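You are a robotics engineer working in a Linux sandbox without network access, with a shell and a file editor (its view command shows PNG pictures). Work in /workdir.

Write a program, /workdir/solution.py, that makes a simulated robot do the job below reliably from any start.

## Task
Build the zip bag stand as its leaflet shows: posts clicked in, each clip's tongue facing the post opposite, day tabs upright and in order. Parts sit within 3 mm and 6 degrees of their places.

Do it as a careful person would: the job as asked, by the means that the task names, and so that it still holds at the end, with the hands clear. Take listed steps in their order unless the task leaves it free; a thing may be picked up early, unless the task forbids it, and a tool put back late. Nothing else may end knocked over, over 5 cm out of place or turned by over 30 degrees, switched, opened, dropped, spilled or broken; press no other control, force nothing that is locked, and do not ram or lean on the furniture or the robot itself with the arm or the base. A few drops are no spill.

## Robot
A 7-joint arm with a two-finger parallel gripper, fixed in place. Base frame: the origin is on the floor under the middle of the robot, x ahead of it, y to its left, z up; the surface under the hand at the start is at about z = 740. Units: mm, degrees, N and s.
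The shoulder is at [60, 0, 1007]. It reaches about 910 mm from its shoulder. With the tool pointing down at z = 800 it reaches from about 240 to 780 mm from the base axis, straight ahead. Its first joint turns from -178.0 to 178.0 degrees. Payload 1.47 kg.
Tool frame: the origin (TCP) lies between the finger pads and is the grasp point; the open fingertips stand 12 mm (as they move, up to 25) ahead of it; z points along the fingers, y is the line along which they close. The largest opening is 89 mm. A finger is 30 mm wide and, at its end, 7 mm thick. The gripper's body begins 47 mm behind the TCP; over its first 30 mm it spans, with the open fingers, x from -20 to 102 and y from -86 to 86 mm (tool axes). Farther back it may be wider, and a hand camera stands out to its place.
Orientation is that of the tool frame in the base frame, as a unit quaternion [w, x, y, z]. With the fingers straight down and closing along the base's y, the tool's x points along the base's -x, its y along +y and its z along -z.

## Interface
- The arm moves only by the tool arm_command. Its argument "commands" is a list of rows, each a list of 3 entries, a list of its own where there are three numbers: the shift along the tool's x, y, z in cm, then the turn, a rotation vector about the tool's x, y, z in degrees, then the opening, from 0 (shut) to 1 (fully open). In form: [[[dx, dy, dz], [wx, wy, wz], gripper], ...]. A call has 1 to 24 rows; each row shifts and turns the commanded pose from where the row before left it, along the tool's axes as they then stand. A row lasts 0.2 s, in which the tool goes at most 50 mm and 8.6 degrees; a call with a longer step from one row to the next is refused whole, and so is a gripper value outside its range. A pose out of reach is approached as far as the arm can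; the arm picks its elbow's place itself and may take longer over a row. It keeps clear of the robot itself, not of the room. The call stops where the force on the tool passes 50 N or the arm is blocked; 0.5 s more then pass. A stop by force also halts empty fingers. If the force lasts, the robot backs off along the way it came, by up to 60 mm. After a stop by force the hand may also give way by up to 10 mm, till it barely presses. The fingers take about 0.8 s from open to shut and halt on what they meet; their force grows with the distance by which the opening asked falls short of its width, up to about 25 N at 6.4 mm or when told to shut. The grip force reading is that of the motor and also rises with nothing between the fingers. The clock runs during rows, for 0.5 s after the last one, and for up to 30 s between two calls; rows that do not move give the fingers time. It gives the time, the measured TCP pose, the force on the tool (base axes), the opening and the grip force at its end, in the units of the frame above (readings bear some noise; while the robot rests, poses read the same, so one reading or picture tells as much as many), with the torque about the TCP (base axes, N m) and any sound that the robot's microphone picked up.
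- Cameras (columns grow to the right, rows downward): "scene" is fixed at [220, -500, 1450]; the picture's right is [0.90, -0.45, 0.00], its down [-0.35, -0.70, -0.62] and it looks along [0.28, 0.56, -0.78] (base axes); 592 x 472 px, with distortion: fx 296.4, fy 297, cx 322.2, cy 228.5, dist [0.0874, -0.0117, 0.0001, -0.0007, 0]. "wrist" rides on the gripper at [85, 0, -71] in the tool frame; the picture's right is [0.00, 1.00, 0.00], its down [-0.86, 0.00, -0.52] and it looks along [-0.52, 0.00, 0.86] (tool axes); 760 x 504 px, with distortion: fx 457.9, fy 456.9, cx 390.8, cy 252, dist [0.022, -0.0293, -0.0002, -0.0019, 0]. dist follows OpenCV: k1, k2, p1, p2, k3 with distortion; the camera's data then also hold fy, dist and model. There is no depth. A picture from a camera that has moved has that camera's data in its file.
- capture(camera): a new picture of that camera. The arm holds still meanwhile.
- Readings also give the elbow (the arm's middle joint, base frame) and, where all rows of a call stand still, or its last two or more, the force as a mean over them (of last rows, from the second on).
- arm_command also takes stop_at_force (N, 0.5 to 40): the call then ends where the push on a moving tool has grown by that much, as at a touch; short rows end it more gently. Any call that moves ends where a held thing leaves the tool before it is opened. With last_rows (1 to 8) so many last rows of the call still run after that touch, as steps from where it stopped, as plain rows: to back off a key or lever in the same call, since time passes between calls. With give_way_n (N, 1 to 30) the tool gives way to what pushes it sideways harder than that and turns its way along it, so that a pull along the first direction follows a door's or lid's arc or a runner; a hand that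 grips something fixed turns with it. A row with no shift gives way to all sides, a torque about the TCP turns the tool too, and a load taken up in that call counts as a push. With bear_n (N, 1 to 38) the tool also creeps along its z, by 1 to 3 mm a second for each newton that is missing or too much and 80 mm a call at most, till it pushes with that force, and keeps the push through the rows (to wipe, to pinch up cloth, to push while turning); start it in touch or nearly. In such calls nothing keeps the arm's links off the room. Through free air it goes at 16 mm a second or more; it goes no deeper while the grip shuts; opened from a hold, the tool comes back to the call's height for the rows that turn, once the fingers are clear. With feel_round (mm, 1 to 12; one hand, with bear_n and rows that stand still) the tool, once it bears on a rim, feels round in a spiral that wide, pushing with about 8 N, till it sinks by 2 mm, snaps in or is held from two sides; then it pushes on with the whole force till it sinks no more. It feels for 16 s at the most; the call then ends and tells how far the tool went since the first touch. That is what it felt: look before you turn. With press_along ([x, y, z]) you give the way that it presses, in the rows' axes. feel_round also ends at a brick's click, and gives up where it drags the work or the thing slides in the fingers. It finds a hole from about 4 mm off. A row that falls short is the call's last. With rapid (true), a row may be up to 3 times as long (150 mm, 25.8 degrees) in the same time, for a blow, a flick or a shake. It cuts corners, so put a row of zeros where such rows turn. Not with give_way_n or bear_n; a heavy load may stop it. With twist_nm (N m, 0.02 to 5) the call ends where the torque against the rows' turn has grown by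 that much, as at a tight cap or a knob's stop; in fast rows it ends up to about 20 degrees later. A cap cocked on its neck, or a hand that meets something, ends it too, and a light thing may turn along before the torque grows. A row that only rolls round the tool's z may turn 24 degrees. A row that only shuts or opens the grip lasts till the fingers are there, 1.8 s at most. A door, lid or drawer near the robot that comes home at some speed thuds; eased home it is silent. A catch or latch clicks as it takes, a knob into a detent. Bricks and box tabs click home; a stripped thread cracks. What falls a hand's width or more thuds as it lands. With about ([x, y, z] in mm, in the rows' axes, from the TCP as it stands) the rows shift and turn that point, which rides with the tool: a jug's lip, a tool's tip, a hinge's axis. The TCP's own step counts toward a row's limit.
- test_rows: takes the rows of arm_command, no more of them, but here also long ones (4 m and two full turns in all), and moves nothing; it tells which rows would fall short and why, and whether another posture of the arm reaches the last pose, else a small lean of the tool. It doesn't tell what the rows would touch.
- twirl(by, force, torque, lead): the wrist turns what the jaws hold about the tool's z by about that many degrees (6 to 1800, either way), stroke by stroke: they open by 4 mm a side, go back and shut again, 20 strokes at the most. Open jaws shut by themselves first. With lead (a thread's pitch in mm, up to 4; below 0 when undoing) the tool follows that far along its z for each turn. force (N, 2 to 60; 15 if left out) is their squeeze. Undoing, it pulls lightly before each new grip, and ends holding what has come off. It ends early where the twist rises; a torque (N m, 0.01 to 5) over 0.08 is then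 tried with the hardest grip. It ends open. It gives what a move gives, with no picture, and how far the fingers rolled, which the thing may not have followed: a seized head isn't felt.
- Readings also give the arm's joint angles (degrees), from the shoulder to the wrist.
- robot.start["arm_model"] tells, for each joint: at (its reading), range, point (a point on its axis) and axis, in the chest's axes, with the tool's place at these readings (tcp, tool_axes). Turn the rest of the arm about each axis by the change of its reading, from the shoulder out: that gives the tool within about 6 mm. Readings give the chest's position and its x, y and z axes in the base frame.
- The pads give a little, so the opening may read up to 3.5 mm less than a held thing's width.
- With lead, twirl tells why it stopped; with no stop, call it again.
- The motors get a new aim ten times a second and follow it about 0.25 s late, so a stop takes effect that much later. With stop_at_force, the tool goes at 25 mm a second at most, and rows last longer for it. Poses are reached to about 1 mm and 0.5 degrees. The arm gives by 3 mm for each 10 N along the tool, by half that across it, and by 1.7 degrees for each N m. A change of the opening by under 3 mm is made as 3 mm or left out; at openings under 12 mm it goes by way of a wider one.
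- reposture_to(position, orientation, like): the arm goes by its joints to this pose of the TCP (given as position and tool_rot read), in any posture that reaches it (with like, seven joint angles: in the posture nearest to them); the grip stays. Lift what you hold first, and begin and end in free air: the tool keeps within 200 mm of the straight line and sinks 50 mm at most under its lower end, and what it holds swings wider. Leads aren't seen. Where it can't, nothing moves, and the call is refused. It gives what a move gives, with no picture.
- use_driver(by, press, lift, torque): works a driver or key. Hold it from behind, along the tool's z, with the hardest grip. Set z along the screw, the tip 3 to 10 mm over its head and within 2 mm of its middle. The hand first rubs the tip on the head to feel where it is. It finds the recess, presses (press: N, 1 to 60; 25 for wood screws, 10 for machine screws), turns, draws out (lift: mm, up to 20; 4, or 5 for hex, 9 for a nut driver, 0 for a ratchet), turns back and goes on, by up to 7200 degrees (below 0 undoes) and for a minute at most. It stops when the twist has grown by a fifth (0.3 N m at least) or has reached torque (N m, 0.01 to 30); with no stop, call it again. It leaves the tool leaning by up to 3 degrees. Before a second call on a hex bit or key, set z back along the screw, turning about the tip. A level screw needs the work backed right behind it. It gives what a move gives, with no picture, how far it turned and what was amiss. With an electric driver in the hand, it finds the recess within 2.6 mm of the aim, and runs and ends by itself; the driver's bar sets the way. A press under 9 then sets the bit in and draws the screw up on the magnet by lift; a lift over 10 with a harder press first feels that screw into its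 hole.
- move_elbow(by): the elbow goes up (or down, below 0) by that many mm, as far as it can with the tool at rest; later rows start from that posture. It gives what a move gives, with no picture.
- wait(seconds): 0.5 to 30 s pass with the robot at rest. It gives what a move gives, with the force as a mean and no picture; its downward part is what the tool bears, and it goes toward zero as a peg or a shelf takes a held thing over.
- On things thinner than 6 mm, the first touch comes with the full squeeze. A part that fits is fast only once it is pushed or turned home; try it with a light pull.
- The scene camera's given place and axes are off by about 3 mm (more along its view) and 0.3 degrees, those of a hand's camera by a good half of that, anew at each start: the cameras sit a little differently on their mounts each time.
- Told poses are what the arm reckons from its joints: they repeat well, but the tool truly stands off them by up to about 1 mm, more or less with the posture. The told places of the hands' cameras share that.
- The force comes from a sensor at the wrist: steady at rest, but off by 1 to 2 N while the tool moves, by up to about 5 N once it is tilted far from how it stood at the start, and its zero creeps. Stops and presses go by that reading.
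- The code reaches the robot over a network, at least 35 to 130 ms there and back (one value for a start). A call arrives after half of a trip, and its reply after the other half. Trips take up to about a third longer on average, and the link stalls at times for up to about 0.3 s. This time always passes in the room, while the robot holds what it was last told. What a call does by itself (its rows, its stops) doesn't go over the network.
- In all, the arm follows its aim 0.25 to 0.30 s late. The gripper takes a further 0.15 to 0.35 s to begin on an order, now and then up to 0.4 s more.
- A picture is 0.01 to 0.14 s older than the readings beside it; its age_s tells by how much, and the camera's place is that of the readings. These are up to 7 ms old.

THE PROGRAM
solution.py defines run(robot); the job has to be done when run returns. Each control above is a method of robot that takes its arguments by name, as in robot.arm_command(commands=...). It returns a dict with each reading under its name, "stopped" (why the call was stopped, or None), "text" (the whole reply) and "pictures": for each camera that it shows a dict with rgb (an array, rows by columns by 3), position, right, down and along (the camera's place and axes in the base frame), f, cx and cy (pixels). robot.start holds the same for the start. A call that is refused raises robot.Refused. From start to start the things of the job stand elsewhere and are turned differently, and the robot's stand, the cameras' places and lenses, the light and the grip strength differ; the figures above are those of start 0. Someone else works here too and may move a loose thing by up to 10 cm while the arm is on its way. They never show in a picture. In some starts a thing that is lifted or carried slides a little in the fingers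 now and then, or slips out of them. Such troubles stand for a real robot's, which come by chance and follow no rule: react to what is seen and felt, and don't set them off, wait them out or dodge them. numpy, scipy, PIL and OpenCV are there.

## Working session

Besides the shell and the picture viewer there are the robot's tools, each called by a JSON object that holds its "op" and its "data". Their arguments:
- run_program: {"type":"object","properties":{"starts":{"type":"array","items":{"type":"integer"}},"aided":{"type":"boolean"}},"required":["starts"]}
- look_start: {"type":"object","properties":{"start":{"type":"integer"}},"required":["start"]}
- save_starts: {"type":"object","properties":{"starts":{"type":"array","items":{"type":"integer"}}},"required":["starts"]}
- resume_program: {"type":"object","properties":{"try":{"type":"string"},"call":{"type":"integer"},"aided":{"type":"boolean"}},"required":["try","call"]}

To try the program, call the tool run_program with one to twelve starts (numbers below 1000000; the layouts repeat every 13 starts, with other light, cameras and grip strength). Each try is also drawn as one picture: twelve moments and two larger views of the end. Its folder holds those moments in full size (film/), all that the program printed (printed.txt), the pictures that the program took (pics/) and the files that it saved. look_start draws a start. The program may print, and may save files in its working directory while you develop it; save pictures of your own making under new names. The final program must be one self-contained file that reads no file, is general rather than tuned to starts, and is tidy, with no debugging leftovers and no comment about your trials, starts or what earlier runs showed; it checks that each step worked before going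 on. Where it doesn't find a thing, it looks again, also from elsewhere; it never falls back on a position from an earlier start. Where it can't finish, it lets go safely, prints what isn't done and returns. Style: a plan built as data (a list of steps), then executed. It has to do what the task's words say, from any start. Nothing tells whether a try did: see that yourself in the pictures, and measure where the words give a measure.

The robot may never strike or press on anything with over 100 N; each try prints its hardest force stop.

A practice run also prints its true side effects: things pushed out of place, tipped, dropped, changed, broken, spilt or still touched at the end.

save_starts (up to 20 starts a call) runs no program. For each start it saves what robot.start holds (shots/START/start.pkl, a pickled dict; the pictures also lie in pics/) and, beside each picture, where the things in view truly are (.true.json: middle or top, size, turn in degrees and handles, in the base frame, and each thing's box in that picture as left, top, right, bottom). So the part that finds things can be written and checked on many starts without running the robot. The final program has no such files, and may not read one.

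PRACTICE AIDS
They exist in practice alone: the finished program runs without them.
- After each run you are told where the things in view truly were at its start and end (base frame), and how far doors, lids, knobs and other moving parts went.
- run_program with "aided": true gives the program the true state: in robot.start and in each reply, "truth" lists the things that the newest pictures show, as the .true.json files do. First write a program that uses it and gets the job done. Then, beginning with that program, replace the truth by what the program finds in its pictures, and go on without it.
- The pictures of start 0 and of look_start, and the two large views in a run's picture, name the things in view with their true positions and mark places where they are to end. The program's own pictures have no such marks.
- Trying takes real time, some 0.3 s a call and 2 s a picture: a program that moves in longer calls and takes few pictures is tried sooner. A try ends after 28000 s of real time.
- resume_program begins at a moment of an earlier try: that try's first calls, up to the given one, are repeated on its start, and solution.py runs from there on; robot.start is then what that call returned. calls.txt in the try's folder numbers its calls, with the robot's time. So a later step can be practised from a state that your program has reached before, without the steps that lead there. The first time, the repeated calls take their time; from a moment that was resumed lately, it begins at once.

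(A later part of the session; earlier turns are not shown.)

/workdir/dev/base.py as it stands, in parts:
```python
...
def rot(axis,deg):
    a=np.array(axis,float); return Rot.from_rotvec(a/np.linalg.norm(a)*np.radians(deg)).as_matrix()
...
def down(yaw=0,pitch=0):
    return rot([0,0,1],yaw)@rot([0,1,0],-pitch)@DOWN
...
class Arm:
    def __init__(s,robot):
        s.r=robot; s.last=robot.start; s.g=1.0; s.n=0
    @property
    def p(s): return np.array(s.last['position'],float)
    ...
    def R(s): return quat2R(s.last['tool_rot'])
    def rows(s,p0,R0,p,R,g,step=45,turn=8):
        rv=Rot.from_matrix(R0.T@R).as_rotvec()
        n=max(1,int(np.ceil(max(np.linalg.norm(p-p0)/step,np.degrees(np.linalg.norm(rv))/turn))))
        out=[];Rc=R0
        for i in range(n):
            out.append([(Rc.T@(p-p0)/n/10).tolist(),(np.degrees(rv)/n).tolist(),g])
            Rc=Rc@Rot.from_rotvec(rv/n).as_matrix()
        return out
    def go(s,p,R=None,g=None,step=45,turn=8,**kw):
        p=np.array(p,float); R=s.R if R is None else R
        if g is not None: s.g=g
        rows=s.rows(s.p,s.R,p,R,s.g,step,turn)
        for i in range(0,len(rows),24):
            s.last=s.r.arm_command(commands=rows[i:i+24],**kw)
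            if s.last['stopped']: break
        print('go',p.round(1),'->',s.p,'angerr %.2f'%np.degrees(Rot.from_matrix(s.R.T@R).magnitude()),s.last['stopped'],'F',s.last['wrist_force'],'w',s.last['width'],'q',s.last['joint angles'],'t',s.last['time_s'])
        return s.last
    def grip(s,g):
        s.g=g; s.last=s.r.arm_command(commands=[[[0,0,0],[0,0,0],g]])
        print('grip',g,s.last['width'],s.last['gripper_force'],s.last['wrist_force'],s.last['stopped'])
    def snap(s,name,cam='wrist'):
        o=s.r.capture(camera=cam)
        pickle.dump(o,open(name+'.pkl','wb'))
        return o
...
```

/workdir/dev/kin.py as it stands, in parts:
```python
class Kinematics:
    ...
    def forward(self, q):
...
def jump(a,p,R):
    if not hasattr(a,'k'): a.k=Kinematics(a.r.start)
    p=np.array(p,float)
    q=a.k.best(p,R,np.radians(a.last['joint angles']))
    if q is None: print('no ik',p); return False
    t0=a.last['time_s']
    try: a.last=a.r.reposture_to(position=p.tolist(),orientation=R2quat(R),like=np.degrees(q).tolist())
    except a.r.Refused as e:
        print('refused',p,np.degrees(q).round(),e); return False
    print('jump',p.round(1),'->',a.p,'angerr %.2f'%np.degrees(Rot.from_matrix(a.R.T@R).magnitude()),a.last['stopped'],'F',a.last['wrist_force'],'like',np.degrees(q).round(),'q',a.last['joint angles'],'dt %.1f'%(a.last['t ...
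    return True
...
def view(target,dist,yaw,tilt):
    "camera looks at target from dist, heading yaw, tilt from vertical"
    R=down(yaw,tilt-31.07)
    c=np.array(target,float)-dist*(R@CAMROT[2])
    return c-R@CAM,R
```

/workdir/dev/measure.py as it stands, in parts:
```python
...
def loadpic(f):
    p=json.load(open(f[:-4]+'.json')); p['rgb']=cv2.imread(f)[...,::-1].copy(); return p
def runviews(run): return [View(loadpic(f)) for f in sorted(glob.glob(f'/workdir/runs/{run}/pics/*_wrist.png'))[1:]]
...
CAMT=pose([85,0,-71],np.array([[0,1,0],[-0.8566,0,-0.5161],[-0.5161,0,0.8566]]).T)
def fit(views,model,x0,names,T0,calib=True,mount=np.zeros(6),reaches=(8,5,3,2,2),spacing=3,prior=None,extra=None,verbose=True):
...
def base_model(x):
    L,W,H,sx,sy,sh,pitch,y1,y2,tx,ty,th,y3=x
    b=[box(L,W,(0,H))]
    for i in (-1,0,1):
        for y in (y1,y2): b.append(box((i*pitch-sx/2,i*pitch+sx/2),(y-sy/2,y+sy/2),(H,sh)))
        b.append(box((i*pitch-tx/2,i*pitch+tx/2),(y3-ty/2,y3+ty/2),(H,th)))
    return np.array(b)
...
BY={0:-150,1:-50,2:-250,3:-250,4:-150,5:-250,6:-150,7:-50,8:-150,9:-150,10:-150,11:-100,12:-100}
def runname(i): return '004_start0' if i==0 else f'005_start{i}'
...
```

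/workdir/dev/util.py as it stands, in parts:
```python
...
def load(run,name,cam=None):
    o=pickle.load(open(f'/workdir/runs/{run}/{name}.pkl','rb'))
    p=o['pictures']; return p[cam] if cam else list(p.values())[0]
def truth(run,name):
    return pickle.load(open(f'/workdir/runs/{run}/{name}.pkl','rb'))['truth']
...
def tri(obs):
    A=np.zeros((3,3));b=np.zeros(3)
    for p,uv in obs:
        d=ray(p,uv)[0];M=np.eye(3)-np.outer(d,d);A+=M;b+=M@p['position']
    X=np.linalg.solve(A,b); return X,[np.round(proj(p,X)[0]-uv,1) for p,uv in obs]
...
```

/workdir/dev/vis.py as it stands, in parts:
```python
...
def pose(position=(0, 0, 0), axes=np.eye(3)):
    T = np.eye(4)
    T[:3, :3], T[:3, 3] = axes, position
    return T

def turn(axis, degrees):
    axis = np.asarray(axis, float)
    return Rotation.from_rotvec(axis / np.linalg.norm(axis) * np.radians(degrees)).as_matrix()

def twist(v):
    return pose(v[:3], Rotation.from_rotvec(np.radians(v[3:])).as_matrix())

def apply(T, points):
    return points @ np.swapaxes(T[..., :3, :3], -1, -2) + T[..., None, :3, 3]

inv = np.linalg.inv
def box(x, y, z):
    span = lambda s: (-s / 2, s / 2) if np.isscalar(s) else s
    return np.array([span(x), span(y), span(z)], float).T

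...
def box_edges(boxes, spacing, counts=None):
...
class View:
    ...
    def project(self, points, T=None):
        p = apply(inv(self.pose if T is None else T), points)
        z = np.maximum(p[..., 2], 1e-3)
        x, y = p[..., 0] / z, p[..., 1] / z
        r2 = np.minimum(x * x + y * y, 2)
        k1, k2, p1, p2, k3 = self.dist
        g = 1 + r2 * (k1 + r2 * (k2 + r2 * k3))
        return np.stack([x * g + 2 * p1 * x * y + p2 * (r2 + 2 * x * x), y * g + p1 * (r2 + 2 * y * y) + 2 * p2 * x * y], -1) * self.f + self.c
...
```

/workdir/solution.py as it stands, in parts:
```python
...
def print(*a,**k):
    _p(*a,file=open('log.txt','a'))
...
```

View /workdir/tmp/a.png

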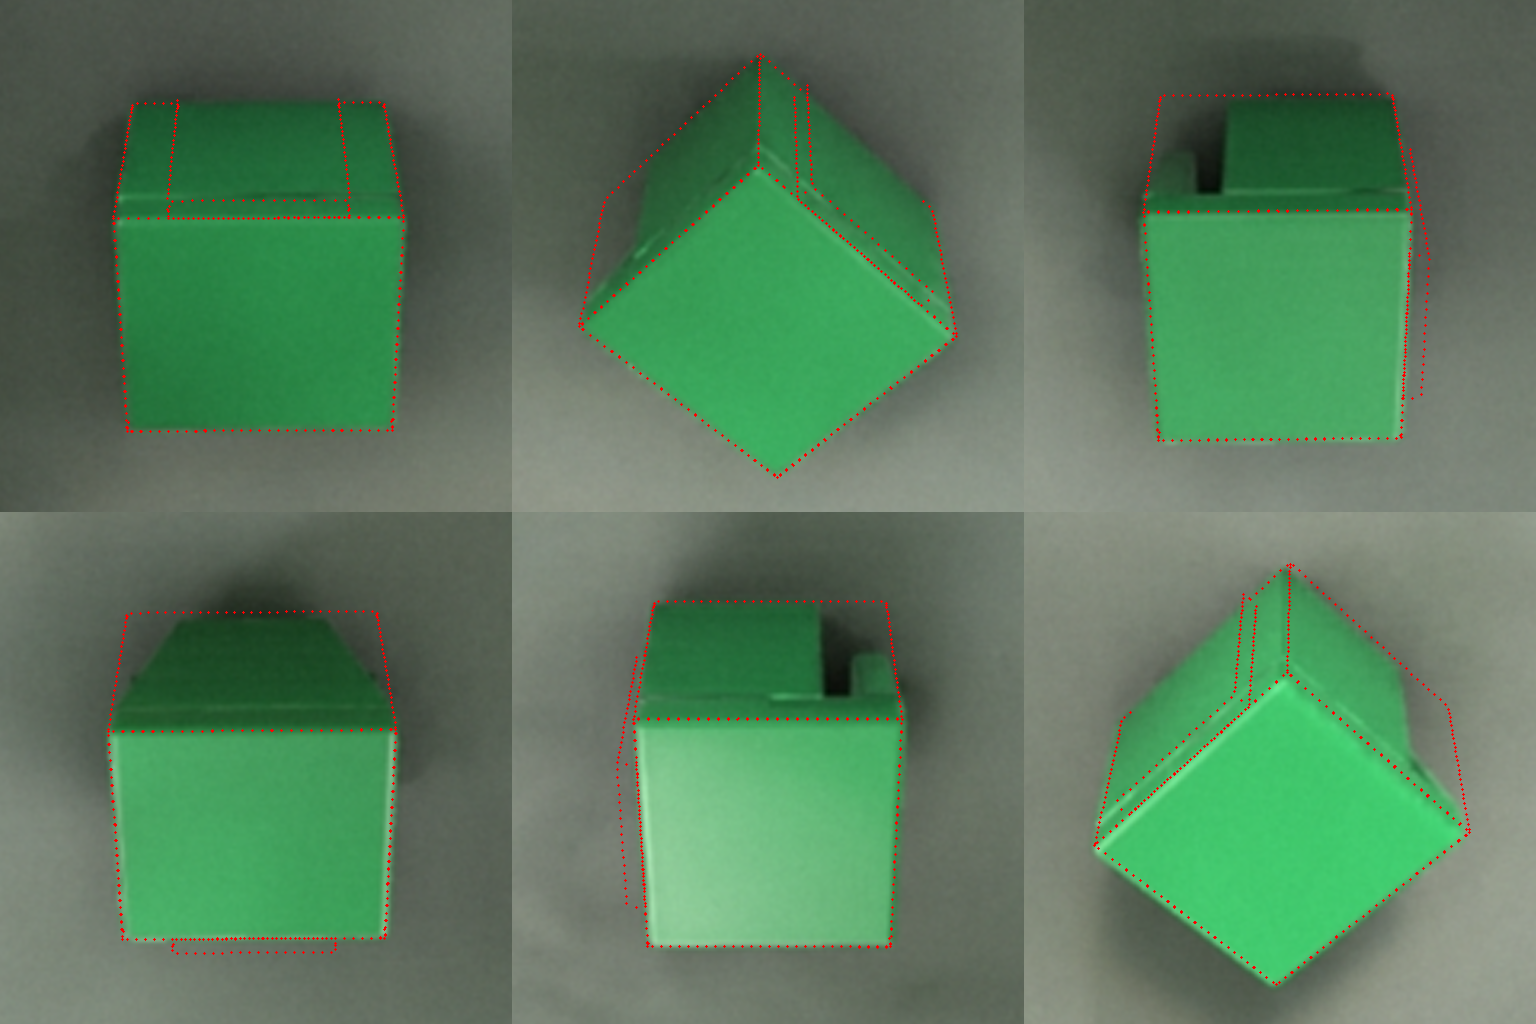

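```bash
cd /workdir; cat > dev/measure3.py <<'E'
from measure import *
mounts=json.load(open('/workdir/dev/mounts.json'))
m0=np.array(mounts['0']); r='003_start0'
def post_model(x):
    w,t,L,f,c0,c1,cw,ct=x
    return np.array([box(w,t,(-L/2,-L/2+f)),box(w,t,(-L/2+f,L/2)),box(cw,ct,(-L/2+c0,-L/2+c1))])
V=[View(load(r,f'post{i}')) for i in range(4)]
for s in (1,):
  fit(V,post_model,[22,12,130,20,50,56,30,18],'w t L f c0 c1 cw ct'.split(),pose([438,-158,749],turn([0,0,1],30)@turn([1,0,0],92.3*s)),calib=False,mount=m0,spacing=2,reaches=(5,3,2,2))
def clip_model(x):
    w,d,h,bd,bw=x; cap=4
    return np.array([box(w,d,(h-cap,h)),box(bw,(d/2-bd,d/2),(0,h-cap))])
V=[View(load(r,f'clip{i}')) for i in range(6)]
T,_,x,M=fit(V,clip_model,[29,27,27,19,29],'w d h bd bw'.split(),pose([420,-298,740],turn([0,0,1],96)),calib=False,mount=m0,spacing=2,reaches=(3,2,2))
def onplane(v,uv,axis,val,T,c=None):
    uv=np.array(uv,float)
    if c is not None: uv=uv/3.2-80+v.project(np.array([c]))[0]
    K=np.array([[v.f[0],0,v.c[0]],[0,v.f[1],v.c[1]],[0,0,1]])
    n=cv2.undistortPoints(uv.reshape(-1,1,2),K,v.dist).reshape(-1,2); C=inv(T)@v.pose
    d=np.c_[n,np.ones(len(n))]@C[:3,:3].T; e=C[:3,3]
    return (e+d*((val-e[axis])/d[:,axis])[:,None]).round(1)
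c=[420,-298,753.]
print('tongue front',onplane(V[3],[(181,620-512),(326,620-512),(122,705-512),(385,705-512)],1,-13.3,T,c))
print('side',onplane(V[2],[(1224-1024,192),(1196-1024,192),(1148-1024,192),(1229-1024,99)],0,-14.4,T,c),onplane(V[4],[(823-512,697-512),(852-512,697-512),(900-512,697-512)],0,14.4,T,c))
# tab, holder, rack
def tab_model(x):
    w,t,h=x
    return np.array([box(w,t,(-23,23+h-46))])
V=[View(load(r,n)) for n in ('tab0','rack0','rack1')]+runviews(runname(0))[:26]
def holder_model(x):
    L,W,H,tx,ty,th,w,t,top=x
    return np.array([box(W,L,(0,H))]+[box(tx,(i*38-ty/2,i*38+ty/2),(H,th)) for i in (-1,0,1)]+[box(w,(i*38-t/2,i*38+t/2),(th,top)) for i in (-1,0,1)])
T,_,x,M=fit(V,holder_model,[112,64,6,55,14,20,45,4,52],'L W H tx ty th w t top'.split(),pose([735,95,740],turn([0,0,1],-90)),calib=False,mount=m0,reaches=(4,3,2,2),prior=[.01,.01,100,100,100,.01])
def rack_model(x):
    L,W,H,sx,sy,sh,px,py=x
    return np.array([box(W,L,(0,H))]+[box((j*px-sx/2,j*px+sx/2),(i*py-sy/2,i*py+sy/2),(H,sh)) for i in (-1,0,1) for j in (-.5,.5)])
for v in V: v.pose=v.told@twist(m0)
v=View(loadpic('/workdir/shots/0/pics/000_wrist.png')); v.pose=v.told@twist(m0)
print(onplane(v,[(386,192),(424,192),(424,219),(461,192),(500,219),(452,298),(486,321)],2,770,np.eye(4)),onplane(v,[(380,178),(503,178),(488,311)],2,748,np.eye(4)))
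import pickle
for i in (11,):
    print([t for t in json.load(open(f'/workdir/runs/{runname(i)}/truth.json')) if 'holder' in t['name']])
T,_,x,M=fit(V,rack_model,[150,96,8,33,23,30,55,54],'L W H sx sy sh px py'.split(),pose([580,105,740],turn([0,0,1],-90)),calib=False,mount=m0,reaches=(10,8,6,4,3,2,2),prior=[.01,.01,100,100,100,.01])
# room
V=[View(load(r,f'room{i}')) for i in range(5)]
for v in V: v.pose=v.told@twist(m0)
fl=lambda u,v_:(759-u,503-v_)
print('wall',onplane(V[0],[fl(20,417),fl(644,420),fl(712,502)],2,740,np.eye(4)),onplane(V[1],[fl(985-760,333)],2,740,np.eye(4)))
from util import tri
P=[load(r,f'room{i}') for i in range(5)]
print('sill',tri([(P[0],fl(310,147)),(P[1],fl(1335-760,195)),(P[2],fl(52,663-504))]),tri([(P[0],fl(310,180)),(P[1],fl(1332-760,235)),(P[2],fl(58,706-504))]))
L=[load('002_start0',f'leaf{i}') for i in range(5)]
print('leaflet',tri([(L[0],fl(122,421)),(L[4],fl(128,926-504))])[0],tri([(L[0],fl(616,412)),(L[3],fl(1393-760,907-504))])[0],tri([(L[3],fl(1392-760,907-504)),(L[0],fl(616,412))])[0])
print(tri([(L[0],fl(375,88)),(L[1],fl(526,98))])[0],tri([(L[0],fl(450,93)),(L[1],fl(622,105)),(L[2],fl(1134-760,105))]))
# fingers
for n,w in (('open0',0),('open50',44.7)):
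    v=View(load(r,n)); v.pose=CAMT@twist(m0)
    pts={'open0':[(364,296),(413,296),(336,344),(444,344),(329,428),(453,428),(300,465),(481,465),(270,503),(515,503)],'open50':[(271,297),(299,297),(236,346),(207,430),(165,460),(130,503),(480,297),(508,297),(543,346),(620,460)]}[n]
    print(n,onplane(v,pts,0,12,np.eye(4)).tolist())
E
cd dev; time python3 measure3.py
```

```text
pos [ 437.48 -157.08  703.94] rot [0.2  0.31 0.23] mount [ 6.200e-01 -1.864e+01 -4.800e-01 -3.000e-01 -4.000e-02 -1.000e-02] mad 0.16 w=26.84 t=13.97 L=156.17 f=23.52 c0=60.05 c1=67.42 cw=36.42 ct=21.58
pos [ 420.22 -297.7   745.1 ] rot [-0.23  0.09  0.37] mount [ 0.62  1.61 -0.48 -0.65 -0.01 -0.01] mad 0.23 w=28.33 d=26.17 h=25.81 bd=18.54 bw=28.07
tongue front [[  8.2 -13.3  -2.5]
 [ -8.4 -13.3  -2.2]
 [ 13.4 -13.3  17.2]
 [-13.6 -13.3  17.6]]
side [[-14.4  -5.3  18.5]
 [-14.4  -8.2  18.4]
 [-14.4 -13.   18.3]
 [-14.4  -5.4  -3.4]] [[ 14.4  -5.5  18. ]
 [ 14.4  -8.5  18. ]
 [ 14.4 -13.3  18.1]]
pos [734.49  95.07 741.67] rot [-0.   -0.   -0.06] mount [ 0.62  1.25 -0.48  0.04 -0.01 -0.02] mad 0.33 L=104.08 W=64.00 H=3.84 tx=52.93 ty=10.17 th=19.66 w=44.74 t=4.34 top=50.39
[[514.7  60.7 770. ]
 [514.7  89.6 770. ]
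 [537.7  90.4 770. ]
 [514.8 117.7 770. ]
 [537.8 150.  770. ]
 [614.9 117.4 770. ]
 [640.7 149.7 770. ]] [[512.1  55.8 748. ]
 [512.4 153.8 748. ]
 [646.7 156.1 748. ]]
[]
pos [579.44 105.02 747.84] rot [-0.  0.  0.] mount [ 0.62  1.61 -0.48  0.1  -0.   -0.02] mad 0.29 L=135.95 W=100.04 H=-0.13 sx=30.01 sy=20.03 sh=22.45 px=58.06 py=52.03
wall [[ 870.9 -573.9  740. ]
 [ 211.7 -574.   740. ]
 [ 210.5 -471.5  740. ]] [[1016.2 -577.   740. ]]
sill (array([ 545.89725983, -537.38078115, 1026.55016848]), [array([-0.3,  1. ]), array([-0.2,  0.8]), array([ 0.1, -2. ])]) (array([ 548.43920334, -547.08377729,  998.67506152]), [array([-0. ,  0.4]), array([3. , 0.7]), array([-3.3, -0.4])])
leaflet [811.49493666  46.82732698 730.31551597] [ 809.15097067 -380.66969936  746.81436029] [ 816.69587791 -386.97003739  736.87964088]
[ 941.03486823 -174.9251746   982.82963212] (array([ 948.1211133 , -237.19376516,  976.65685478]), [array([-0.2, -0. ]), array([ 0.2, -0.3]), array([0.3, 0.3])])
open0 [[12.0, -6.5, 25.0], [12.0, 6.4, 24.9], [12.0, -11.9, 6.6], [12.0, 12.7, 6.6], [12.0, -10.9, -16.1], [12.0, 12.1, -16.1], [12.0, -14.9, -23.6], [12.0, 16.1, -23.6], [12.0, -18.6, -30.2], [12.0, 20.4, -30.2]]
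open50 [[12.0, -30.8, 24.5], [12.0, -23.5, 24.5], [12.0, -34.5, 6.0], [12.0, -33.3, -16.4], [12.0, -38.4, -22.6], [12.0, -40.8, -30.2], [12.0, 23.9, 24.5], [12.0, 31.2, 24.5], [12.0, 35.1, 6.0], [12.0, 40.3, -22.7]]
real	0m7.613s
user	0m13.489s
sys	0m0.195s
```

```bash
cd /workdir; cat > dev/measure4.py <<'E'
from measure import *
import re,pickle
exec(open('/workdir/dev/base.py').read().split('class Arm')[0]); exec(open('/workdir/dev/kin.py').read().split('def jump')[0])
BX=[340,160,18,31.8,21.8,38,115,60,-36,53.4,11.8,30,-68]
bm=lambda x:base_model(BX)
mounts=json.load(open('/workdir/dev/mounts.json'))
for i in (1,2,3,7,9,12):
    V=runviews(runname(i)); K=Kinematics(pickle.load(open(f'/workdir/shots/{i}/start.pkl','rb')))
    Q=[np.radians(eval(re.findall(r' q (\[[^\]]*\])',l)[0])) for l in open(f'/workdir/runs/{runname(i)}/log.txt') if ' q [' in l][1:]
    assert len(Q)==len(V)
    for v,q in zip(V,Q):
        _,_,v.pts,v.ax=K.forward(q); v.pts=v.pts[0]; v.ax=v.ax[0]
    T,m,x,M=fit(V,bm,[],[],pose([593,BY[i],740],turn([0,0,1],-90)),mount=np.array(mounts[str(i)]),reaches=(4,2,2),spacing=6,verbose=False)
    P=box_edges(bm(0),6)[0]
    def cam(v,z):
        w=np.radians(z[12:19])[:,None]*v.ax
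        t=-np.cross(w,v.pts).sum(0); w=w.sum(0)
        C=v.told.copy(); C[:3,3]+=t+np.cross(w,C[:3,3]); C[:3,:3]=Rotation.from_rotvec(w).as_matrix()@C[:3,:3]
        return C@twist(z[6:12])
    for pj in (1000,3):
        def res(z):
            W=apply(T@twist(z[:6]),P)
            return np.concatenate([((v.project(W[k],cam(v,z))-q)*n).sum(1)*w for v,k,n,q,w in M]+[z[6:12]*.1,z[12:]*pj])
        s=least_squares(res,np.r_[np.zeros(6),m,np.zeros(7)],loss='cauchy',f_scale=0.4,max_nfev=20); z=s.x
        W=apply(T@twist(z[:6]),P); sh=[]
        for v,k,n,q,w in M:
            if len(k)<100: continue
            r=((v.project(W[k],cam(v,z))-q)*n).sum(1); g=np.abs(r)<1.5
            sh.append(np.linalg.lstsq(n[g],r[g],rcond=None)[0])
        TT=T@twist(z[:6])
        print(i,'mad %.3f'%np.median(np.abs(s.fun)),'view shift rms %.2f px'%np.sqrt(np.mean(np.square(sh))),TT[:3,3].round(1),'tilt',np.degrees(TT[:2,2]).round(2),'mount',z[6:12].round(2),'dq',z[12:].round(2))
E
cd dev; time python3 measure4.py
```

```text
1 mad 0.355 view shift rms 0.41 px [593.2 -50.6 739.5] tilt [0.1 0. ] mount [-0.48  1.68 -3.34 -0.44  0.07 -0.14] dq [ 0.   -0.    0.    0.05 -0.    0.02 -0.  ]
1 mad 0.349 view shift rms 0.40 px [593.4 -50.3 739.8] tilt [0.08 0.02] mount [ 6.85  2.2  -3.04 -0.44 -2.47  4.04] dq [ 0.04 -0.01 -0.    0.04 -0.01  0.02 -4.88]
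2 mad 0.319 view shift rms 0.26 px [ 592.8 -249.3  739.1] tilt [0.08 0.  ] mount [ 2.14 -0.91  0.6  -0.2   0.05  0.22] dq [-0.    0.    0.   -0.01  0.05 -0.08 -0.  ]
2 mad 0.313 view shift rms 0.25 px [ 591.3 -252.4  739. ] tilt [0.08 0.  ] mount [10.22 -0.04  1.04 -0.21 -2.77  4.87] dq [-0.32  0.02  0.   -0.01  0.03 -0.08 -5.43]
3 mad 0.341 view shift rms 0.30 px [ 592.7 -250.2  739.9] tilt [-0.04  0.02] mount [ 1.26 -0.11  0.69 -0.12 -0.16  0.09] dq [-0.    0.    0.   -0.   -0.13  0.02  0.  ]
3 mad 0.317 view shift rms 0.24 px [ 575.8 -285.3  739.8] tilt [-0.05  0.09] mount [ 0.95  0.7   0.14 -0.02 -0.12  0.07] dq [-3.85  0.07  0.04 -0.05 -0.11  0.08 -0.03]
7 mad 0.277 view shift rms 0.25 px [592.9 -48.3 740. ] tilt [0.18 0.01] mount [ 0.74 -0.15  3.34  0.2  -0.34  0.06] dq [-0.   -0.08 -0.01 -0.02  0.09  0.    0.  ]
7 mad 0.272 view shift rms 0.21 px [589.6 -79.4 739.4] tilt [ 0.16 -0.01] mount [-0.7   0.17  3.46  0.23  0.16 -0.75] dq [-3.33 -0.09 -0.02  0.02  0.1   0.01  0.93]
9 mad 0.301 view shift rms 0.29 px [ 593.4 -147.7  739.8] tilt [0.03 0.01] mount [ 1.57  1.21 -2.37  0.05 -0.09  0.09] dq [ 0.   -0.    0.08  0.04 -0.03 -0.24 -0.  ]
9 mad 0.290 view shift rms 0.26 px [ 601.5 -117.9  739.6] tilt [0.02 0.01] mount [ 1.6   1.04 -2.08  0.02 -0.09  0.08] dq [ 3.2  -0.1   0.07  0.12 -0.02 -0.27 -0.01]
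12 mad 0.329 view shift rms 0.31 px [ 593.4 -101.3  739.7] tilt [-0.28  0.03] mount [-0.46  2.25 -0.61 -0.    0.04  0.04] dq [ 0.  0.  0.  0. -0.  0.  0.]
12 mad 0.283 view shift rms 0.25 px [600.8 -58.8 738.9] tilt [-0.18  0.05] mount [-0.78  2.36 -0.56 -0.    0.09  0.01] dq [ 4.5   0.02  0.06  0.02 -0.    0.04  0.03]
real	0m19.238s
user	0m34.316s
sys	0m0.208s
```

```bash
cd /workdir
cat > dev/e4.py <<'E'
def H(p,R):
    T=np.eye(4);T[:3,:3]=R;T[:3,3]=p;return T
def run(robot):
    a=Arm(robot)
    def to(T,dz=0,**k): return a.go(T[:3,3]+[0,0,dz],T[:3,:3],**k)
    def jp(T,dz): return jump(a,T[:3,3]+[0,0,dz],T[:3,:3])
    def tr(o,n): print('  truth',[(t['centre'],t['yaw'],t['tilt']) for t in o['truth'] if n in t['name']])
    def snd(o): print('  ',[l for l in o['text'].split('\n') if not any(l.startswith(k) for k in ('time','position','tool_rot','wrist_f','width','joint','elbow','chest'))])
    phi=np.radians(45); d=np.array([np.sin(phi),0,np.cos(phi)])
    zp=-d; xp=np.array([0,1.,0]); yp=np.cross(zp,xp)
    G=H(np.array([-9,0,17])+d*(76-65),np.array([xp,yp,zp]).T)
    P=H([437.5,-157.1,749],rot([0,0,1],30)@rot([1,0,0],92.3))
    T=P@np.linalg.inv(G)
    if T[2,2]>0: G=G@H([0,0,0],rot([0,0,1],180)); T=P@np.linalg.inv(G)
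    a.grip(0.45)
    jp(T,150); to(T,40); a.snap('pre'); snd(to(T,0,stop_at_force=5)); a.grip(0); a.snap('held0'); snd(to(T,200)); a.snap('held1')
    S=H([652.4,-149.6,758+65],rot([0,0,1],-90))
    T=S@np.linalg.inv(G)
    if T[0,2]<0: T=S@H([0,0,0],rot([0,0,1],180))@np.linalg.inv(G)
    jp(T,150); to(T,35); o=a.snap('above'); tr(o,'post'); a.snap('aboves','scene')
    for dz in (18,14,10,8,6,4,2,0,-2,-4):
        o=a.go([T[0,3],T[1,3],T[2,3]+dz],T[:3,:3],stop_at_force=30); snd(o)
    o=a.snap('in'); tr(o,'post')
    a.grip(0.45); a.go(a.p-a.R[:,2]*60); a.go(a.p+[0,0,100]); o=a.snap('done'); tr(o,'post')
    # clip on this post
    C=H([420.2,-297.7,740],rot([0,0,1],96))
    G=H([0,0,25-2],np.array([[0,1,0],[1,0,0],[0,0,-1.]]).T)
    T=C@np.linalg.inv(G)
    G=H([0,0,31],G[:3,:3]); T=C@np.linalg.inv(G)
    a.grip(0.5); jp(T,230); to(T,40); a.snap('cpre'); to(T,0,stop_at_force=5); a.grip(0); to(T,230); a.snap('cheld')
    S=H([652.4-3.95,-149.6,758+130-23],rot([0,0,1],-90)); T=S@np.linalg.inv(G)
    jp(T,130); to(T,35); a.snap('cabove')
    for dz in (22,18,14,10,6,3,0,-2,-4):
        o=a.go([T[0,3],T[1,3],T[2,3]+dz],T[:3,:3],stop_at_force=25); snd(o)
    a.grip(0.5); a.go(a.p+[0,0,80]); o=a.snap('cdone'); tr(o,'clip')
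    # tab
    B=H([696.5,95.1,769],rot([0,0,1],-90))
    G=H([0,0,28],rot([0,1,0],0)@np.array([[0,-1,0],[-1,0,0],[0,0,-1.]]).T); T=B@np.linalg.inv(G)
    a.grip(0.7); jp(T,230); to(T,40); a.snap('tpre'); to(T,0,stop_at_force=5); a.grip(0); snd(to(T,30,step=10)); to(T,230); a.snap('theld')
    S=H([592.4-68,-149.6-115,758+23],rot([0,0,1],-90)); T=S@np.linalg.inv(G)
    jp(T,230); to(T,25); a.snap('tabove')
    for dz in (10,6,3,0,-2,-4):
        o=a.go([T[0,3],T[1,3],T[2,3]+dz],T[:3,:3],stop_at_force=20); snd(o)
    a.grip(0.7); a.go(a.p+[0,0,80]); o=a.snap('tdone'); tr(o,'tab')
    # does the base slide?
    a.grip(0); a.go([a.p[0],a.p[1],960]); R=down(90); jump(a,[600,-345,960],R); a.go([600,-345,770]); 
    for k in range(3): snd(a.go(a.p+[0,12,0],stop_at_force=12))
    a.go(a.p+[0,-20,0]); a.go([400,-345,800]); snd(a.go([400,-345,755],stop_at_force=3))
    a.go([400,-345,960]); jump(a,*view([590,-150,765],300,90,30)); o=a.snap('end'); tr(o,'base')
E
(echo "_p=print
def print(*a,**k):
    _p(*a,file=open('log.txt','a'))"; cat dev/base.py dev/kin.py dev/e4.py) > solution.py
```

```text
(no output)
```

{"op": "run_program", "data": {"starts": [0], "aided": true}}

```text
start 0: the program ran to its end; ended at 114 s after 85 calls; force stops 0; side effects: none; picture: runs/006_start0/film.png
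truly, at the start (base frame, mm): grey rail middle [718.0, -132.0, 747.0], turned -91.0 degrees; grey rail middle [769.0, -171.0, 747.0], turned -89.0 degrees; green bag clip middle [567.0, -364.0, 753.0], turned -13.0 degrees; green bag clip middle [754.0, -400.0, 753.0], turned 47.0 degrees; green bag clip middle [596.0, -498.0, 753.0], turned -105.0 degrees; green bag clip middle [640.0, -375.0, 753.0], turned 146.0 degrees; green bag clip middle [512.0, -417.0, 753.0], turned -169.0 degrees; green bag clip middle [420.0, -298.0, 753.0], turned 96.0 degrees; yellow day tab middle [735.0, 95.0, 769.0], turned -90.0 degrees; red day tab middle [773.0, 95.0, 769.0], turned -90.0 degrees; blue day tab middle [697.0, 95.0, 769.0], turned -90.0 degrees; white post middle [699.0, 188.0, 749.0], turned -174.0 degrees; white post middle [471.0, 62.0, 749.0], turned -150.0 degrees; white post middle [545.0, 62.0, 813.0], turned 87.0 degrees; white post middle [387.0, 174.0, 749.0], turned 180.0 degrees; white post middle [438.0, -158.0, 749.0], turned 30.0 degrees
truly, at the end (base frame, mm): grey rail middle [718.0, -132.0, 747.0], turned -91.0 degrees; grey rail middle [769.0, -171.0, 747.0], turned -89.0 degrees; green bag clip middle [566.0, -365.0, 753.0], turned -8.0 degrees; green bag clip middle [754.0, -400.0, 753.0], turned 47.0 degrees; green bag clip middle [596.0, -498.0, 753.0], turned -105.0 degrees; green bag clip middle [640.0, -375.0, 753.0], turned 146.0 degrees; green bag clip middle [512.0, -417.0, 753.0], turned -169.0 degrees; green bag clip middle [649.0, -131.0, 881.0], turned -91.0 degrees; yellow day tab middle [735.0, 96.0, 769.0], turned -90.0 degrees; red day tab middle [773.0, 96.0, 769.0], turned -90.0 degrees; blue day tab middle [525.0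, -246.0, 781.0], turned -90.0 degrees; white post middle [699.0, 189.0, 749.0], turned -174.0 degrees; white post middle [471.0, 62.0, 749.0], turned -150.0 degrees; white post middle [545.0, 62.0, 813.0], turned 87.0 degrees; white post middle [387.0, 174.0, 749.0], turned 180.0 degrees; white post middle [653.0, -131.0, 824.0], turned 89.0 degrees
```

```bash
cd /workdir; sed -e 's/ q \[[^]]*\]//; s/like \[[^]]*\]//; s/angerr//' runs/006_start0/log.txt | cut -c1-260
```

```text
grip 0.45 39.9 0.0 [0.0, 0.0, 0.0] None
jump [ 446.2 -172.2  916.7] -> [ 446.2 -172.2  916.6]  0.22 None F [-0.8, -0.7, 1.0]  dt 3.7
go [ 446.2 -172.2  806.7] -> [ 446.7 -172.   806.1]  0.47 None F [-0.6, -0.6, 0.7] w 39.9 t 6.3
go [ 446.2 -172.2  766.7] -> [ 446.6 -172.   767.4]  0.38 None F [-0.9, -0.5, 1.5] w 39.9 t 8.6
   ['moment: [-0.01, -0.09, -0.09]', 'gripper_force: 0.0']
grip 0 22.1 24.7 [-1.2, -1.5, 3.2] None
go [ 446.2 -172.2  966.7] -> [ 445.7 -172.7  966.4]  0.19 None F [-0.7, -0.4, 0.3] w 22.1 t 11.8
   ['moment: [-0.02, -0.1, -0.07]', 'gripper_force: 24.7']
jump [ 634.  -149.6  989.7] -> [ 634.2 -149.7  989.1]  0.12 None F [0.5, -0.4, 0.9]  dt 6.6
go [ 634.  -149.6  874.7] -> [ 634.2 -149.9  876. ]  0.12 None F [0.7, -0.5, 1.1] w 22.1 t 19.6
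  truth [([699.0, 188.0, 749.0], -174.0, 93), ([471.0, 62.0, 749.0], -150.0, 92), ([545.0, 62.0, 813.0], 87.0, 0), ([387.0, 174.0, 749.0], 180.0, 92), ([654.0, -150.0, 860.0], 90.0, 1)]
go [ 634.  -149.6  857.7] -> [ 634.3 -149.   857.5]  0.16 None F [0.6, -0.5, 1.0] w 22.1 t 21.1
   ['moment: [0.04, 0.19, 0.05]', 'gripper_force: 24.5']
go [ 634.  -149.6  853.7] -> [ 633.2 -150.   853.1]  0.16 None F [0.7, -1.2, 0.9] w 22.1 t 21.9
   ['moment: [-0.06, 0.24, 0.02]', 'gripper_force: 24.9']
go [ 634.  -149.6  849.7] -> [ 633.4 -149.7  850. ]  0.37 None F [0.2, -2.0, 1.3] w 22.1 t 22.7
   ['moment: [-0.11, 0.25, 0.0]', 'gripper_force: 24.8']
go [ 634.  -149.6  847.7] -> [ 634.2 -150.   847.5]  0.32 None F [0.4, -2.6, 1.5] w 22.1 t 23.6
   ['moment: [-0.14, 0.25, -0.02]', 'gripper_force: 25.2']
go [ 634.  -149.6  845.7] -> [ 633.9 -149.4  845. ]  0.34 None F [-0.4, -2.0, 1.4] w 22.1 t 24.4
   ['moment: [-0.07, 0.3, 0.04]', 'gripper_force: 25.2']
go [ 634.  -149.6  843.7] -> [ 633.9 -149.6  844.5]  0.21 None F [-0.6, -2.7, 1.9] w 22.1 t 25.2
   ['moment: [-0.12, 0.27, 0.02]', 'gripper_force: 24.2']
go [ 634.  -149.6  841.7] -> [ 634.1 -150.3  841.2]  0.47 None F [0.4, -3.4, 0.9] w 22.1 t 26.0
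   ['moment: [-0.19, 0.23, -0.01]', 'gripper_force: 24.8']
go [ 634.  -149.6  839.7] -> [ 634.1 -149.6  840.1]  0.37 None F [-1.0, -3.5, 2.1] w 22.1 t 26.8
   ['moment: [-0.2, 0.28, 0.01]', 'gripper_force: 24.6']
go [ 634.  -149.6  837.7] -> [ 633.7 -149.2  839.8]  0.38 None F [-2.8, -1.8, 6.5] w 22.1 t 27.6
   ['moment: [-0.07, 0.3, -0.01]', 'gripper_force: 25.2']
go [ 634.  -149.6  835.7] -> [ 633.9 -149.8  839.6]  0.38 None F [-3.8, -2.3, 11.1] w 22.1 t 28.4
   ['moment: [-0.09, 0.28, 0.05]', 'gripper_force: 24.9']
  truth [([471.0, 62.0, 749.0], -150.0, 92), ([545.0, 62.0, 813.0], 87.0, 0), ([387.0, 174.0, 749.0], 180.0, 92), ([654.0, -149.0, 824.0], 90.0, 1)]
grip 0.45 39.9 0.2 [0.6, -0.5, 1.3] None
go [ 591.2 -149.5  882.1] -> [ 592.4 -148.6  875.8]  0.51 None F [0.5, -0.3, 1.1] w 39.9 t 31.8
go [ 592.4 -148.6  975.8] -> [ 592.1 -148.5  975.7]  0.19 None F [0.7, -0.4, 1.1] w 39.9 t 33.1
  truth [([471.0, 62.0, 749.0], -150.0, 92), ([545.0, 62.0, 813.0], 87.0, 0), ([387.0, 174.0, 749.0], 180.0, 92), ([653.0, -150.0, 824.0], 90.0, 0)]
grip 0.5 44.1 0.1 [0.9, -0.5, 1.2] None
jump [ 420.2 -297.7 1001. ] -> [ 419.6 -298.8 1001.2]  0.31 None F [-0.5, -0.3, -0.1]  dt 2.0
go [ 420.2 -297.7  811. ] -> [ 420.3 -297.3  811.3]  0.45 None F [0.3, 0.2, -0.1] w 44.1 t 37.8
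go [ 420.2 -297.7  771. ] -> [ 420.1 -297.4  770.5]  0.22 None F [0.1, 0.2, 0.1] w 44.1 t 40.1
grip 0 28.8 24.5 [0.2, 0.1, -0.3] None
go [ 420.2 -297.7 1001. ] -> [ 419.9 -296.1 1001.4]  0.16 None F [0.2, 0.3, 0.0] w 28.8 t 43.9
jump [ 648.4 -149.6 1026. ] -> [ 648.6 -149.3 1025.6]  0.23 None F [0.0, 0.3, -0.2]  dt 4.0
go [ 648.4 -149.6  931. ] -> [ 649.1 -149.6  932.1]  0.28 None F [0.0, 0.2, -0.1] w 28.8 t 49.9
go [ 648.4 -149.6  918. ] -> [ 647.8 -150.   918.2]  0.28 None F [0.1, 0.3, 0.0] w 28.8 t 51.1
   ['moment: [-0.06, 0.01, 0.0]', 'gripper_force: 24.9']
go [ 648.4 -149.6  914. ] -> [ 649.  -149.5  913.9]  0.62 None F [-0.2, 0.0, -0.1] w 28.8 t 51.9
   ['moment: [-0.01, -0.02, 0.0]', 'gripper_force: 25.3']
go [ 648.4 -149.6  910. ] -> [ 647.9 -149.8  908.8]  0.28 None F [-0.1, 0.3, -0.1] w 28.8 t 53.5
   ['moment: [-0.04, -0.01, 0.0]', 'gripper_force: 24.7']
go [ 648.4 -149.6  906. ] -> [ 648.  -149.8  906.3]  0.38 None F [0.2, 0.2, 0.0] w 28.8 t 54.4
   ['moment: [-0.04, 0.03, -0.01]', 'gripper_force: 25.3']
go [ 648.4 -149.6  902. ] -> [ 649.1 -148.9  902.4]  0.36 None F [0.0, 0.0, 0.1] w 28.8 t 55.2
   ['moment: [-0.01, 0.0, 0.0]', 'gripper_force: 25.2']
go [ 648.4 -149.6  899. ] -> [ 648.5 -150.2  899.3]  0.62 None F [0.2, 0.2, -0.1] w 28.8 t 56.0
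   ['moment: [-0.03, 0.04, 0.0]', 'gripper_force: 24.7']
go [ 648.4 -149.6  896. ] -> [ 648.3 -149.9  897.7]  0.26 None F [0.2, 0.0, 2.9] w 28.8 t 56.8
   ['moment: [-0.04, 0.04, -0.01]', 'gripper_force: 24.4']
go [ 648.4 -149.6  894. ] -> [ 650.  -149.3  897.7]  0.26 None F [-0.5, -0.3, 7.7] w 28.8 t 57.7
   ['moment: [-0.06, -0.02, -0.01]', 'gripper_force: 24.7']
go [ 648.4 -149.6  892. ] -> [ 650.1 -149.3  897.5]  0.54 None F [-0.4, 0.3, 13.5] w 28.8 t 58.5
   ['moment: [-0.04, -0.01, 0.0]', 'gripper_force: 24.8']
grip 0.5 44.3 0.0 [0.2, 0.2, 0.1] None
go [ 650.  -149.7  977.8] -> [ 647.9 -149.6  964.6]  0.87 None F [0.2, 0.2, 0.1] w 44.3 t 62.6
  truth [([567.0, -364.0, 753.0], -13.0, 0), ([754.0, -400.0, 753.0], 47.0, 0), ([596.0, -498.0, 753.0], -105.0, 0), ([640.0, -375.0, 753.0], 146.0, 0), ([512.0, -417.0, 753.0], -169.0, 0), ([649.0, -149.0, 881.0], -90.0, 0)]
grip 0.7 62.4 0.0 [0.2, 0.1, 0.1] None
jump [ 696.5   95.1 1027. ] -> [ 696.6   95.4 1026.7]  0.26 None F [0.1, 0.0, -0.1]  dt 3.5
go [696.5  95.1 837. ] -> [696.3  95.2 838.1]  0.16 None F [-0.1, -0.1, -0.1] w 62.4 t 69.8
go [696.5  95.1 797. ] -> [696.5  95.5 795.9]  0.16 None F [0.2, 0.0, 0.0] w 62.4 t 72.2
grip 0 44.7 24.6 [0.1, 0.2, 0.0] None
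go [696.5  95.1 827. ] -> [696.7  95.3 827.3]  0.26 None F [0.1, 0.1, -0.4] w 44.7 t 75.5
   ['moment: [-0.02, 0.03, 0.0]', 'gripper_force: 24.5']
go [ 696.5   95.1 1027. ] -> [ 696.7   96.  1026.9]  0.53 None F [0.2, 0.1, -0.3] w 44.7 t 77.2
jump [ 524.4 -264.6 1039. ] -> [ 524.3 -264.2 1038.7]  0.16 None F [-0.1, 0.2, -0.1]  dt 6.7
go [ 524.4 -264.6  834. ] -> [ 524.8 -265.6  835.1]  0.11 None F [0.0, -0.2, 0.3] w 44.7 t 85.5
go [ 524.4 -264.6  819. ] -> [ 524.7 -263.9  818.3]  0.38 None F [0.0, 0.1, 0.0] w 44.7 t 86.8
   ['moment: [-0.03, 0.0, -0.01]', 'gripper_force: 24.9']
go [ 524.4 -264.6  815. ] -> [ 524.4 -264.9  815.6]  0.20 None F [0.0, 0.1, 0.0] w 44.7 t 87.7
   ['moment: [-0.02, 0.01, 0.0]', 'gripper_force: 24.6']
go [ 524.4 -264.6  812. ] -> [ 523.9 -265.1  811.6]  0.20 None F [0.2, 0.1, -0.2] w 44.7 t 88.5
   ['moment: [-0.02, 0.02, -0.01]', 'gripper_force: 24.5']
go [ 524.4 -264.6  809. ] -> [ 524.9 -264.   809. ]  0.73 None F [-0.2, -0.3, -0.1] w 44.7 t 89.3
   ['moment: [-0.06, -0.01, 0.0]', 'gripper_force: 24.4']
go [ 524.4 -264.6  807. ] -> [ 524.5 -265.4  808.3]  0.67 None F [-0.9, 0.0, 2.3] w 44.7 t 90.1
   ['moment: [-0.07, 0.03, -0.01]', 'gripper_force: 24.3']
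go [ 524.4 -264.6  805. ] -> [ 525.  -265.   808.2]  0.00 None F [-0.8, -0.8, 6.8] w 44.7 t 90.9
   ['moment: [0.08, 0.07, 0.01]', 'gripper_force: 24.7']
grip 0.7 61.9 0.1 [0.1, 0.2, 0.2] None
go [ 525.2 -264.8  888.5] -> [ 524.  -263.6  883.7]  0.11 None F [0.0, 0.2, -0.1] w 61.9 t 93.6
  truth [([735.0, 96.0, 769.0], -90.0, 0), ([773.0, 96.0, 769.0], -90.0, 0), ([526.0, -264.0, 781.0], -90.0, 0)]
grip 0 0.0 18.1 [0.1, 0.1, 0.0] None
go [ 524.4 -263.5  960. ] -> [ 523.6 -263.8  959.6]  0.11 None F [-0.1, 0.2, 0.0] w 0.0 t 96.3
jump [ 600. -345.  960.] -> [ 600.2 -344.9  959.9]  0.20 None F [0.1, 0.1, 0.2]  dt 2.5
go [ 600. -345.  770.] -> [ 599.8 -345.8  770.9]  0.00 None F [-0.1, 0.1, 0.0] w 0.0 t 101.2
go [ 599.8 -333.8  770.9] -> [ 599.7 -335.2  771. ]  0.11 None F [1.2, -2.4, 0.3] w 0.0 t 102.3
   ['moment: [-0.06, 0.01, -0.03]', 'gripper_force: 19.1']
go [ 599.7 -323.2  771. ] -> [ 598.  -328.7  772.4]  0.53 None F [0.2, -7.0, 0.0] w 0.0 t 103.4
   ['moment: [-0.15, -0.01, 0.0]', 'gripper_force: 18.9']
go [ 598.  -316.7  772.4] -> [ 598.  -316.3  773.1]  0.16 None F [-0.8, -7.2, 1.2] w 0.0 t 104.5
   ['moment: [-0.12, 0.02, 0.01]', 'gripper_force: 18.3']
go [ 598.  -336.3  773.1] -> [ 599.9 -329.4  770.8]  0.80 None F [0.0, 0.0, 0.2] w 0.0 t 106.1
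go [ 400. -345.  800.] -> [ 399.4 -344.5  798.9]  0.26 None F [0.1, 0.0, 0.1] w 0.0 t 107.7
go [ 400. -345.  755.] -> [ 399.7 -345.5  764. ]  0.26 stopped in row 1: the force on the tool changed by as much as was asked; the commanded pose now lies on the row's line, as far along as the tool got F [0.1, 0.1, 0.2] w 0.0 t 110.1
   ['moment: [-0.01, 0.01, -0.01]', 'gripper_force: 18.4', "stopped in row 1: the force on the tool changed by as much as was asked; the commanded pose now lies on the row's line, as far along as the tool got"]
go [ 400. -345.  960.] -> [ 400.2 -344.1  960.7]  0.11 None F [-0.2, 0.0, 0.3] w 0.0 t 111.8
jump [ 590.  -216.3  952.3] -> [ 589.6 -217.5  952.6]  0.10 None F [0.0, 0.1, 0.0]  dt 2.2
  truth []
```

```bash
cd /workdir
python3 - <<'E'
s=open('dev/base.py').read()
s=s.replace("s.g=1.0; s.n=0","s.g=1.0; s.n=0; s.cp=s.p; s.cR=s.R")
s=s.replace("R=s.R if R is None else R","R=s.cR if R is None else R").replace("rows=s.rows(s.p,s.R,p,R","rows=s.rows(s.cp,s.cR,p,R")
s=s.replace("        print('go',","        s.cp,s.cR=(s.p,s.R) if s.last['stopped'] else (p,R)\n        print('go',")
open('dev/base.py','w').write(s)
s=open('dev/kin.py').read()
s=s.replace("    print('jump',","    a.cp,a.cR=p,R\n    print('jump',")
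open('dev/kin.py','w').write(s)
E
cat > dev/e5.py <<'E'
def H(p,R):
    T=np.eye(4);T[:3,:3]=R;T[:3,3]=p;return T
def run(robot):
    a=Arm(robot)
    def to(T,dz=0,**k): return a.go(T[:3,3]+[0,0,dz],T[:3,:3],**k)
    def jp(T,dz): return jump(a,T[:3,3]+[0,0,dz],T[:3,:3])
    def tr(o,n): print('  truth',[(t['centre'],t['yaw'],t['tilt']) for t in o['truth'] if n in t['name']])
    def snd(o):
        x=[l for l in o['text'].split('\n') if not any(l.startswith(k) for k in ('time','position','tool_rot','wrist_f','width','joint','elbow','chest','moment','gripper_f'))]
        if x: print('  ',x,[k for k in o if 'sound' in k or 'hear' in k])
    phi=np.radians(45); d=np.array([np.sin(phi),0,np.cos(phi)])
    zp=-d; xp=np.array([0,1.,0]); yp=np.cross(zp,xp)
    def post(P,y,name,press):
        G=H(np.array([-9,0,17])+d*(76-65),np.array([xp,yp,zp]).T)
        T=P@np.linalg.inv(G)
        if T[2,2]>0: G=G@H([0,0,0],rot([0,0,1],180)); T=P@np.linalg.inv(G)
        a.grip(0.45)
        jp(T,230); to(T,20); snd(to(T,0,stop_at_force=5)); a.grip(0); snd(to(T,230))
        S=H([652.4,y,758+65],rot([0,0,1],-90))
        T=S@np.linalg.inv(G)
        if T[0,2]<0: T=S@H([0,0,0],rot([0,0,1],180))@np.linalg.inv(G)
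        jp(T,150); to(T,28); a.snap(name+'above')
        snd(to(T,0,stop_at_force=10))
        if not press:
            for dz in (-4,-7,-10,-13,-16,-19): snd(to(T,dz))
            o=a.snap(name+'in'); tr(o,'post'); to(T,0)
        a.grip(0.45); a.go(a.p-a.R[:,2]*70); a.go(a.p+[0,0,100]); 
        if press:
            a.grip(0); T=H([652.4,y,888+25],down(90)); jp(T,60); to(T,10); snd(to(T,-25,stop_at_force=press)); snd(to(T,60))
        o=a.snap(name+'done'); tr(o,'post')
    post(H([437.5,-157.1,749],rot([0,0,1],30)@rot([1,0,0],92.3)),-149.6,'a',0)
    post(H([386.5,174.5,749],rot([0,0,1],180)@rot([1,0,0],92.3)),-34.6,'b',35)
    # standing post
    P=H([544.6,62.3,813],rot([0,0,1],87)); G=H([0,0,65+5],np.array([[0,1,0],[1,0,0],[0,0,-1.]]).T); T=P@np.linalg.inv(G)
    a.grip(0.5); jp(T,150); to(T,30); a.snap('spre'); to(T,0); a.grip(0); to(T,170); a.snap('sheld')
    T=H([652.4,-264.6,823],rot([0,0,1],90))@np.linalg.inv(G); jp(T,170); to(T,28); a.snap('sabove'); snd(to(T,-30,stop_at_force=35)); to(T,0); a.grip(.5); to(T,100); tr(a.snap('sdone'),'post')
    # rail
    P=H([717.4,-131.8,747],rot([0,0,1],-91.2)); G=H([57.5,0,20],np.array([[-1,0,0],[0,1,0],[0,0,-1.]]).T); T=P@np.linalg.inv(G)
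    a.grip(0.35); jp(T,200); to(T,30); a.snap('rpre'); to(T,0,stop_at_force=5); a.grip(0); to(T,200); a.snap('rheld')
    T=H([652.4,-149.6,758+56+7],rot([0,0,1],-90))@np.linalg.inv(G); to(T,150); to(T,82); a.snap('rabove')
    for dz in (70,60,40,20,5,-3,-8): snd(to(T,dz,stop_at_force=15))
    tr(a.snap('rin'),'rail'); to(T,0); a.grip(0.35); to(T,150); tr(a.snap('rdone'),'rail')
    # skewed grasp of the post at 471,62
    P=H([470.6,62.3,749],rot([0,0,1],-150+40)@rot([1,0,0],92.3))
    phi=np.radians(60); d=np.array([np.sin(phi),0,np.cos(phi)]); zp=-d; yp=np.cross(zp,xp)
    G=H(np.array([-7,0,19])+d*(90-65),np.array([xp,yp,zp]).T); T=P@np.linalg.inv(G)
    if T[2,2]>0: G=G@H([0,0,0],rot([0,0,1],180)); T=P@np.linalg.inv(G)
    T[:3,3]+=25*(rot([0,0,1],-150)@[0,-1,0]-rot([0,0,1],-110)@[0,-1,0])
    a.grip(0.8); jp(T,200); to(T,30); to(T,0,stop_at_force=5); a.grip(0); to(T,60); tr(a.snap('skew'),'post')
    a.grip(1); snd(a.last); tr(a.snap('drop'),'post')
E
(echo "_p=print
def print(*a,**k):
    _p(*a,file=open('log.txt','a'))"; cat dev/base.py dev/kin.py dev/e5.py) > solution.py
```

```text
(no output)
```

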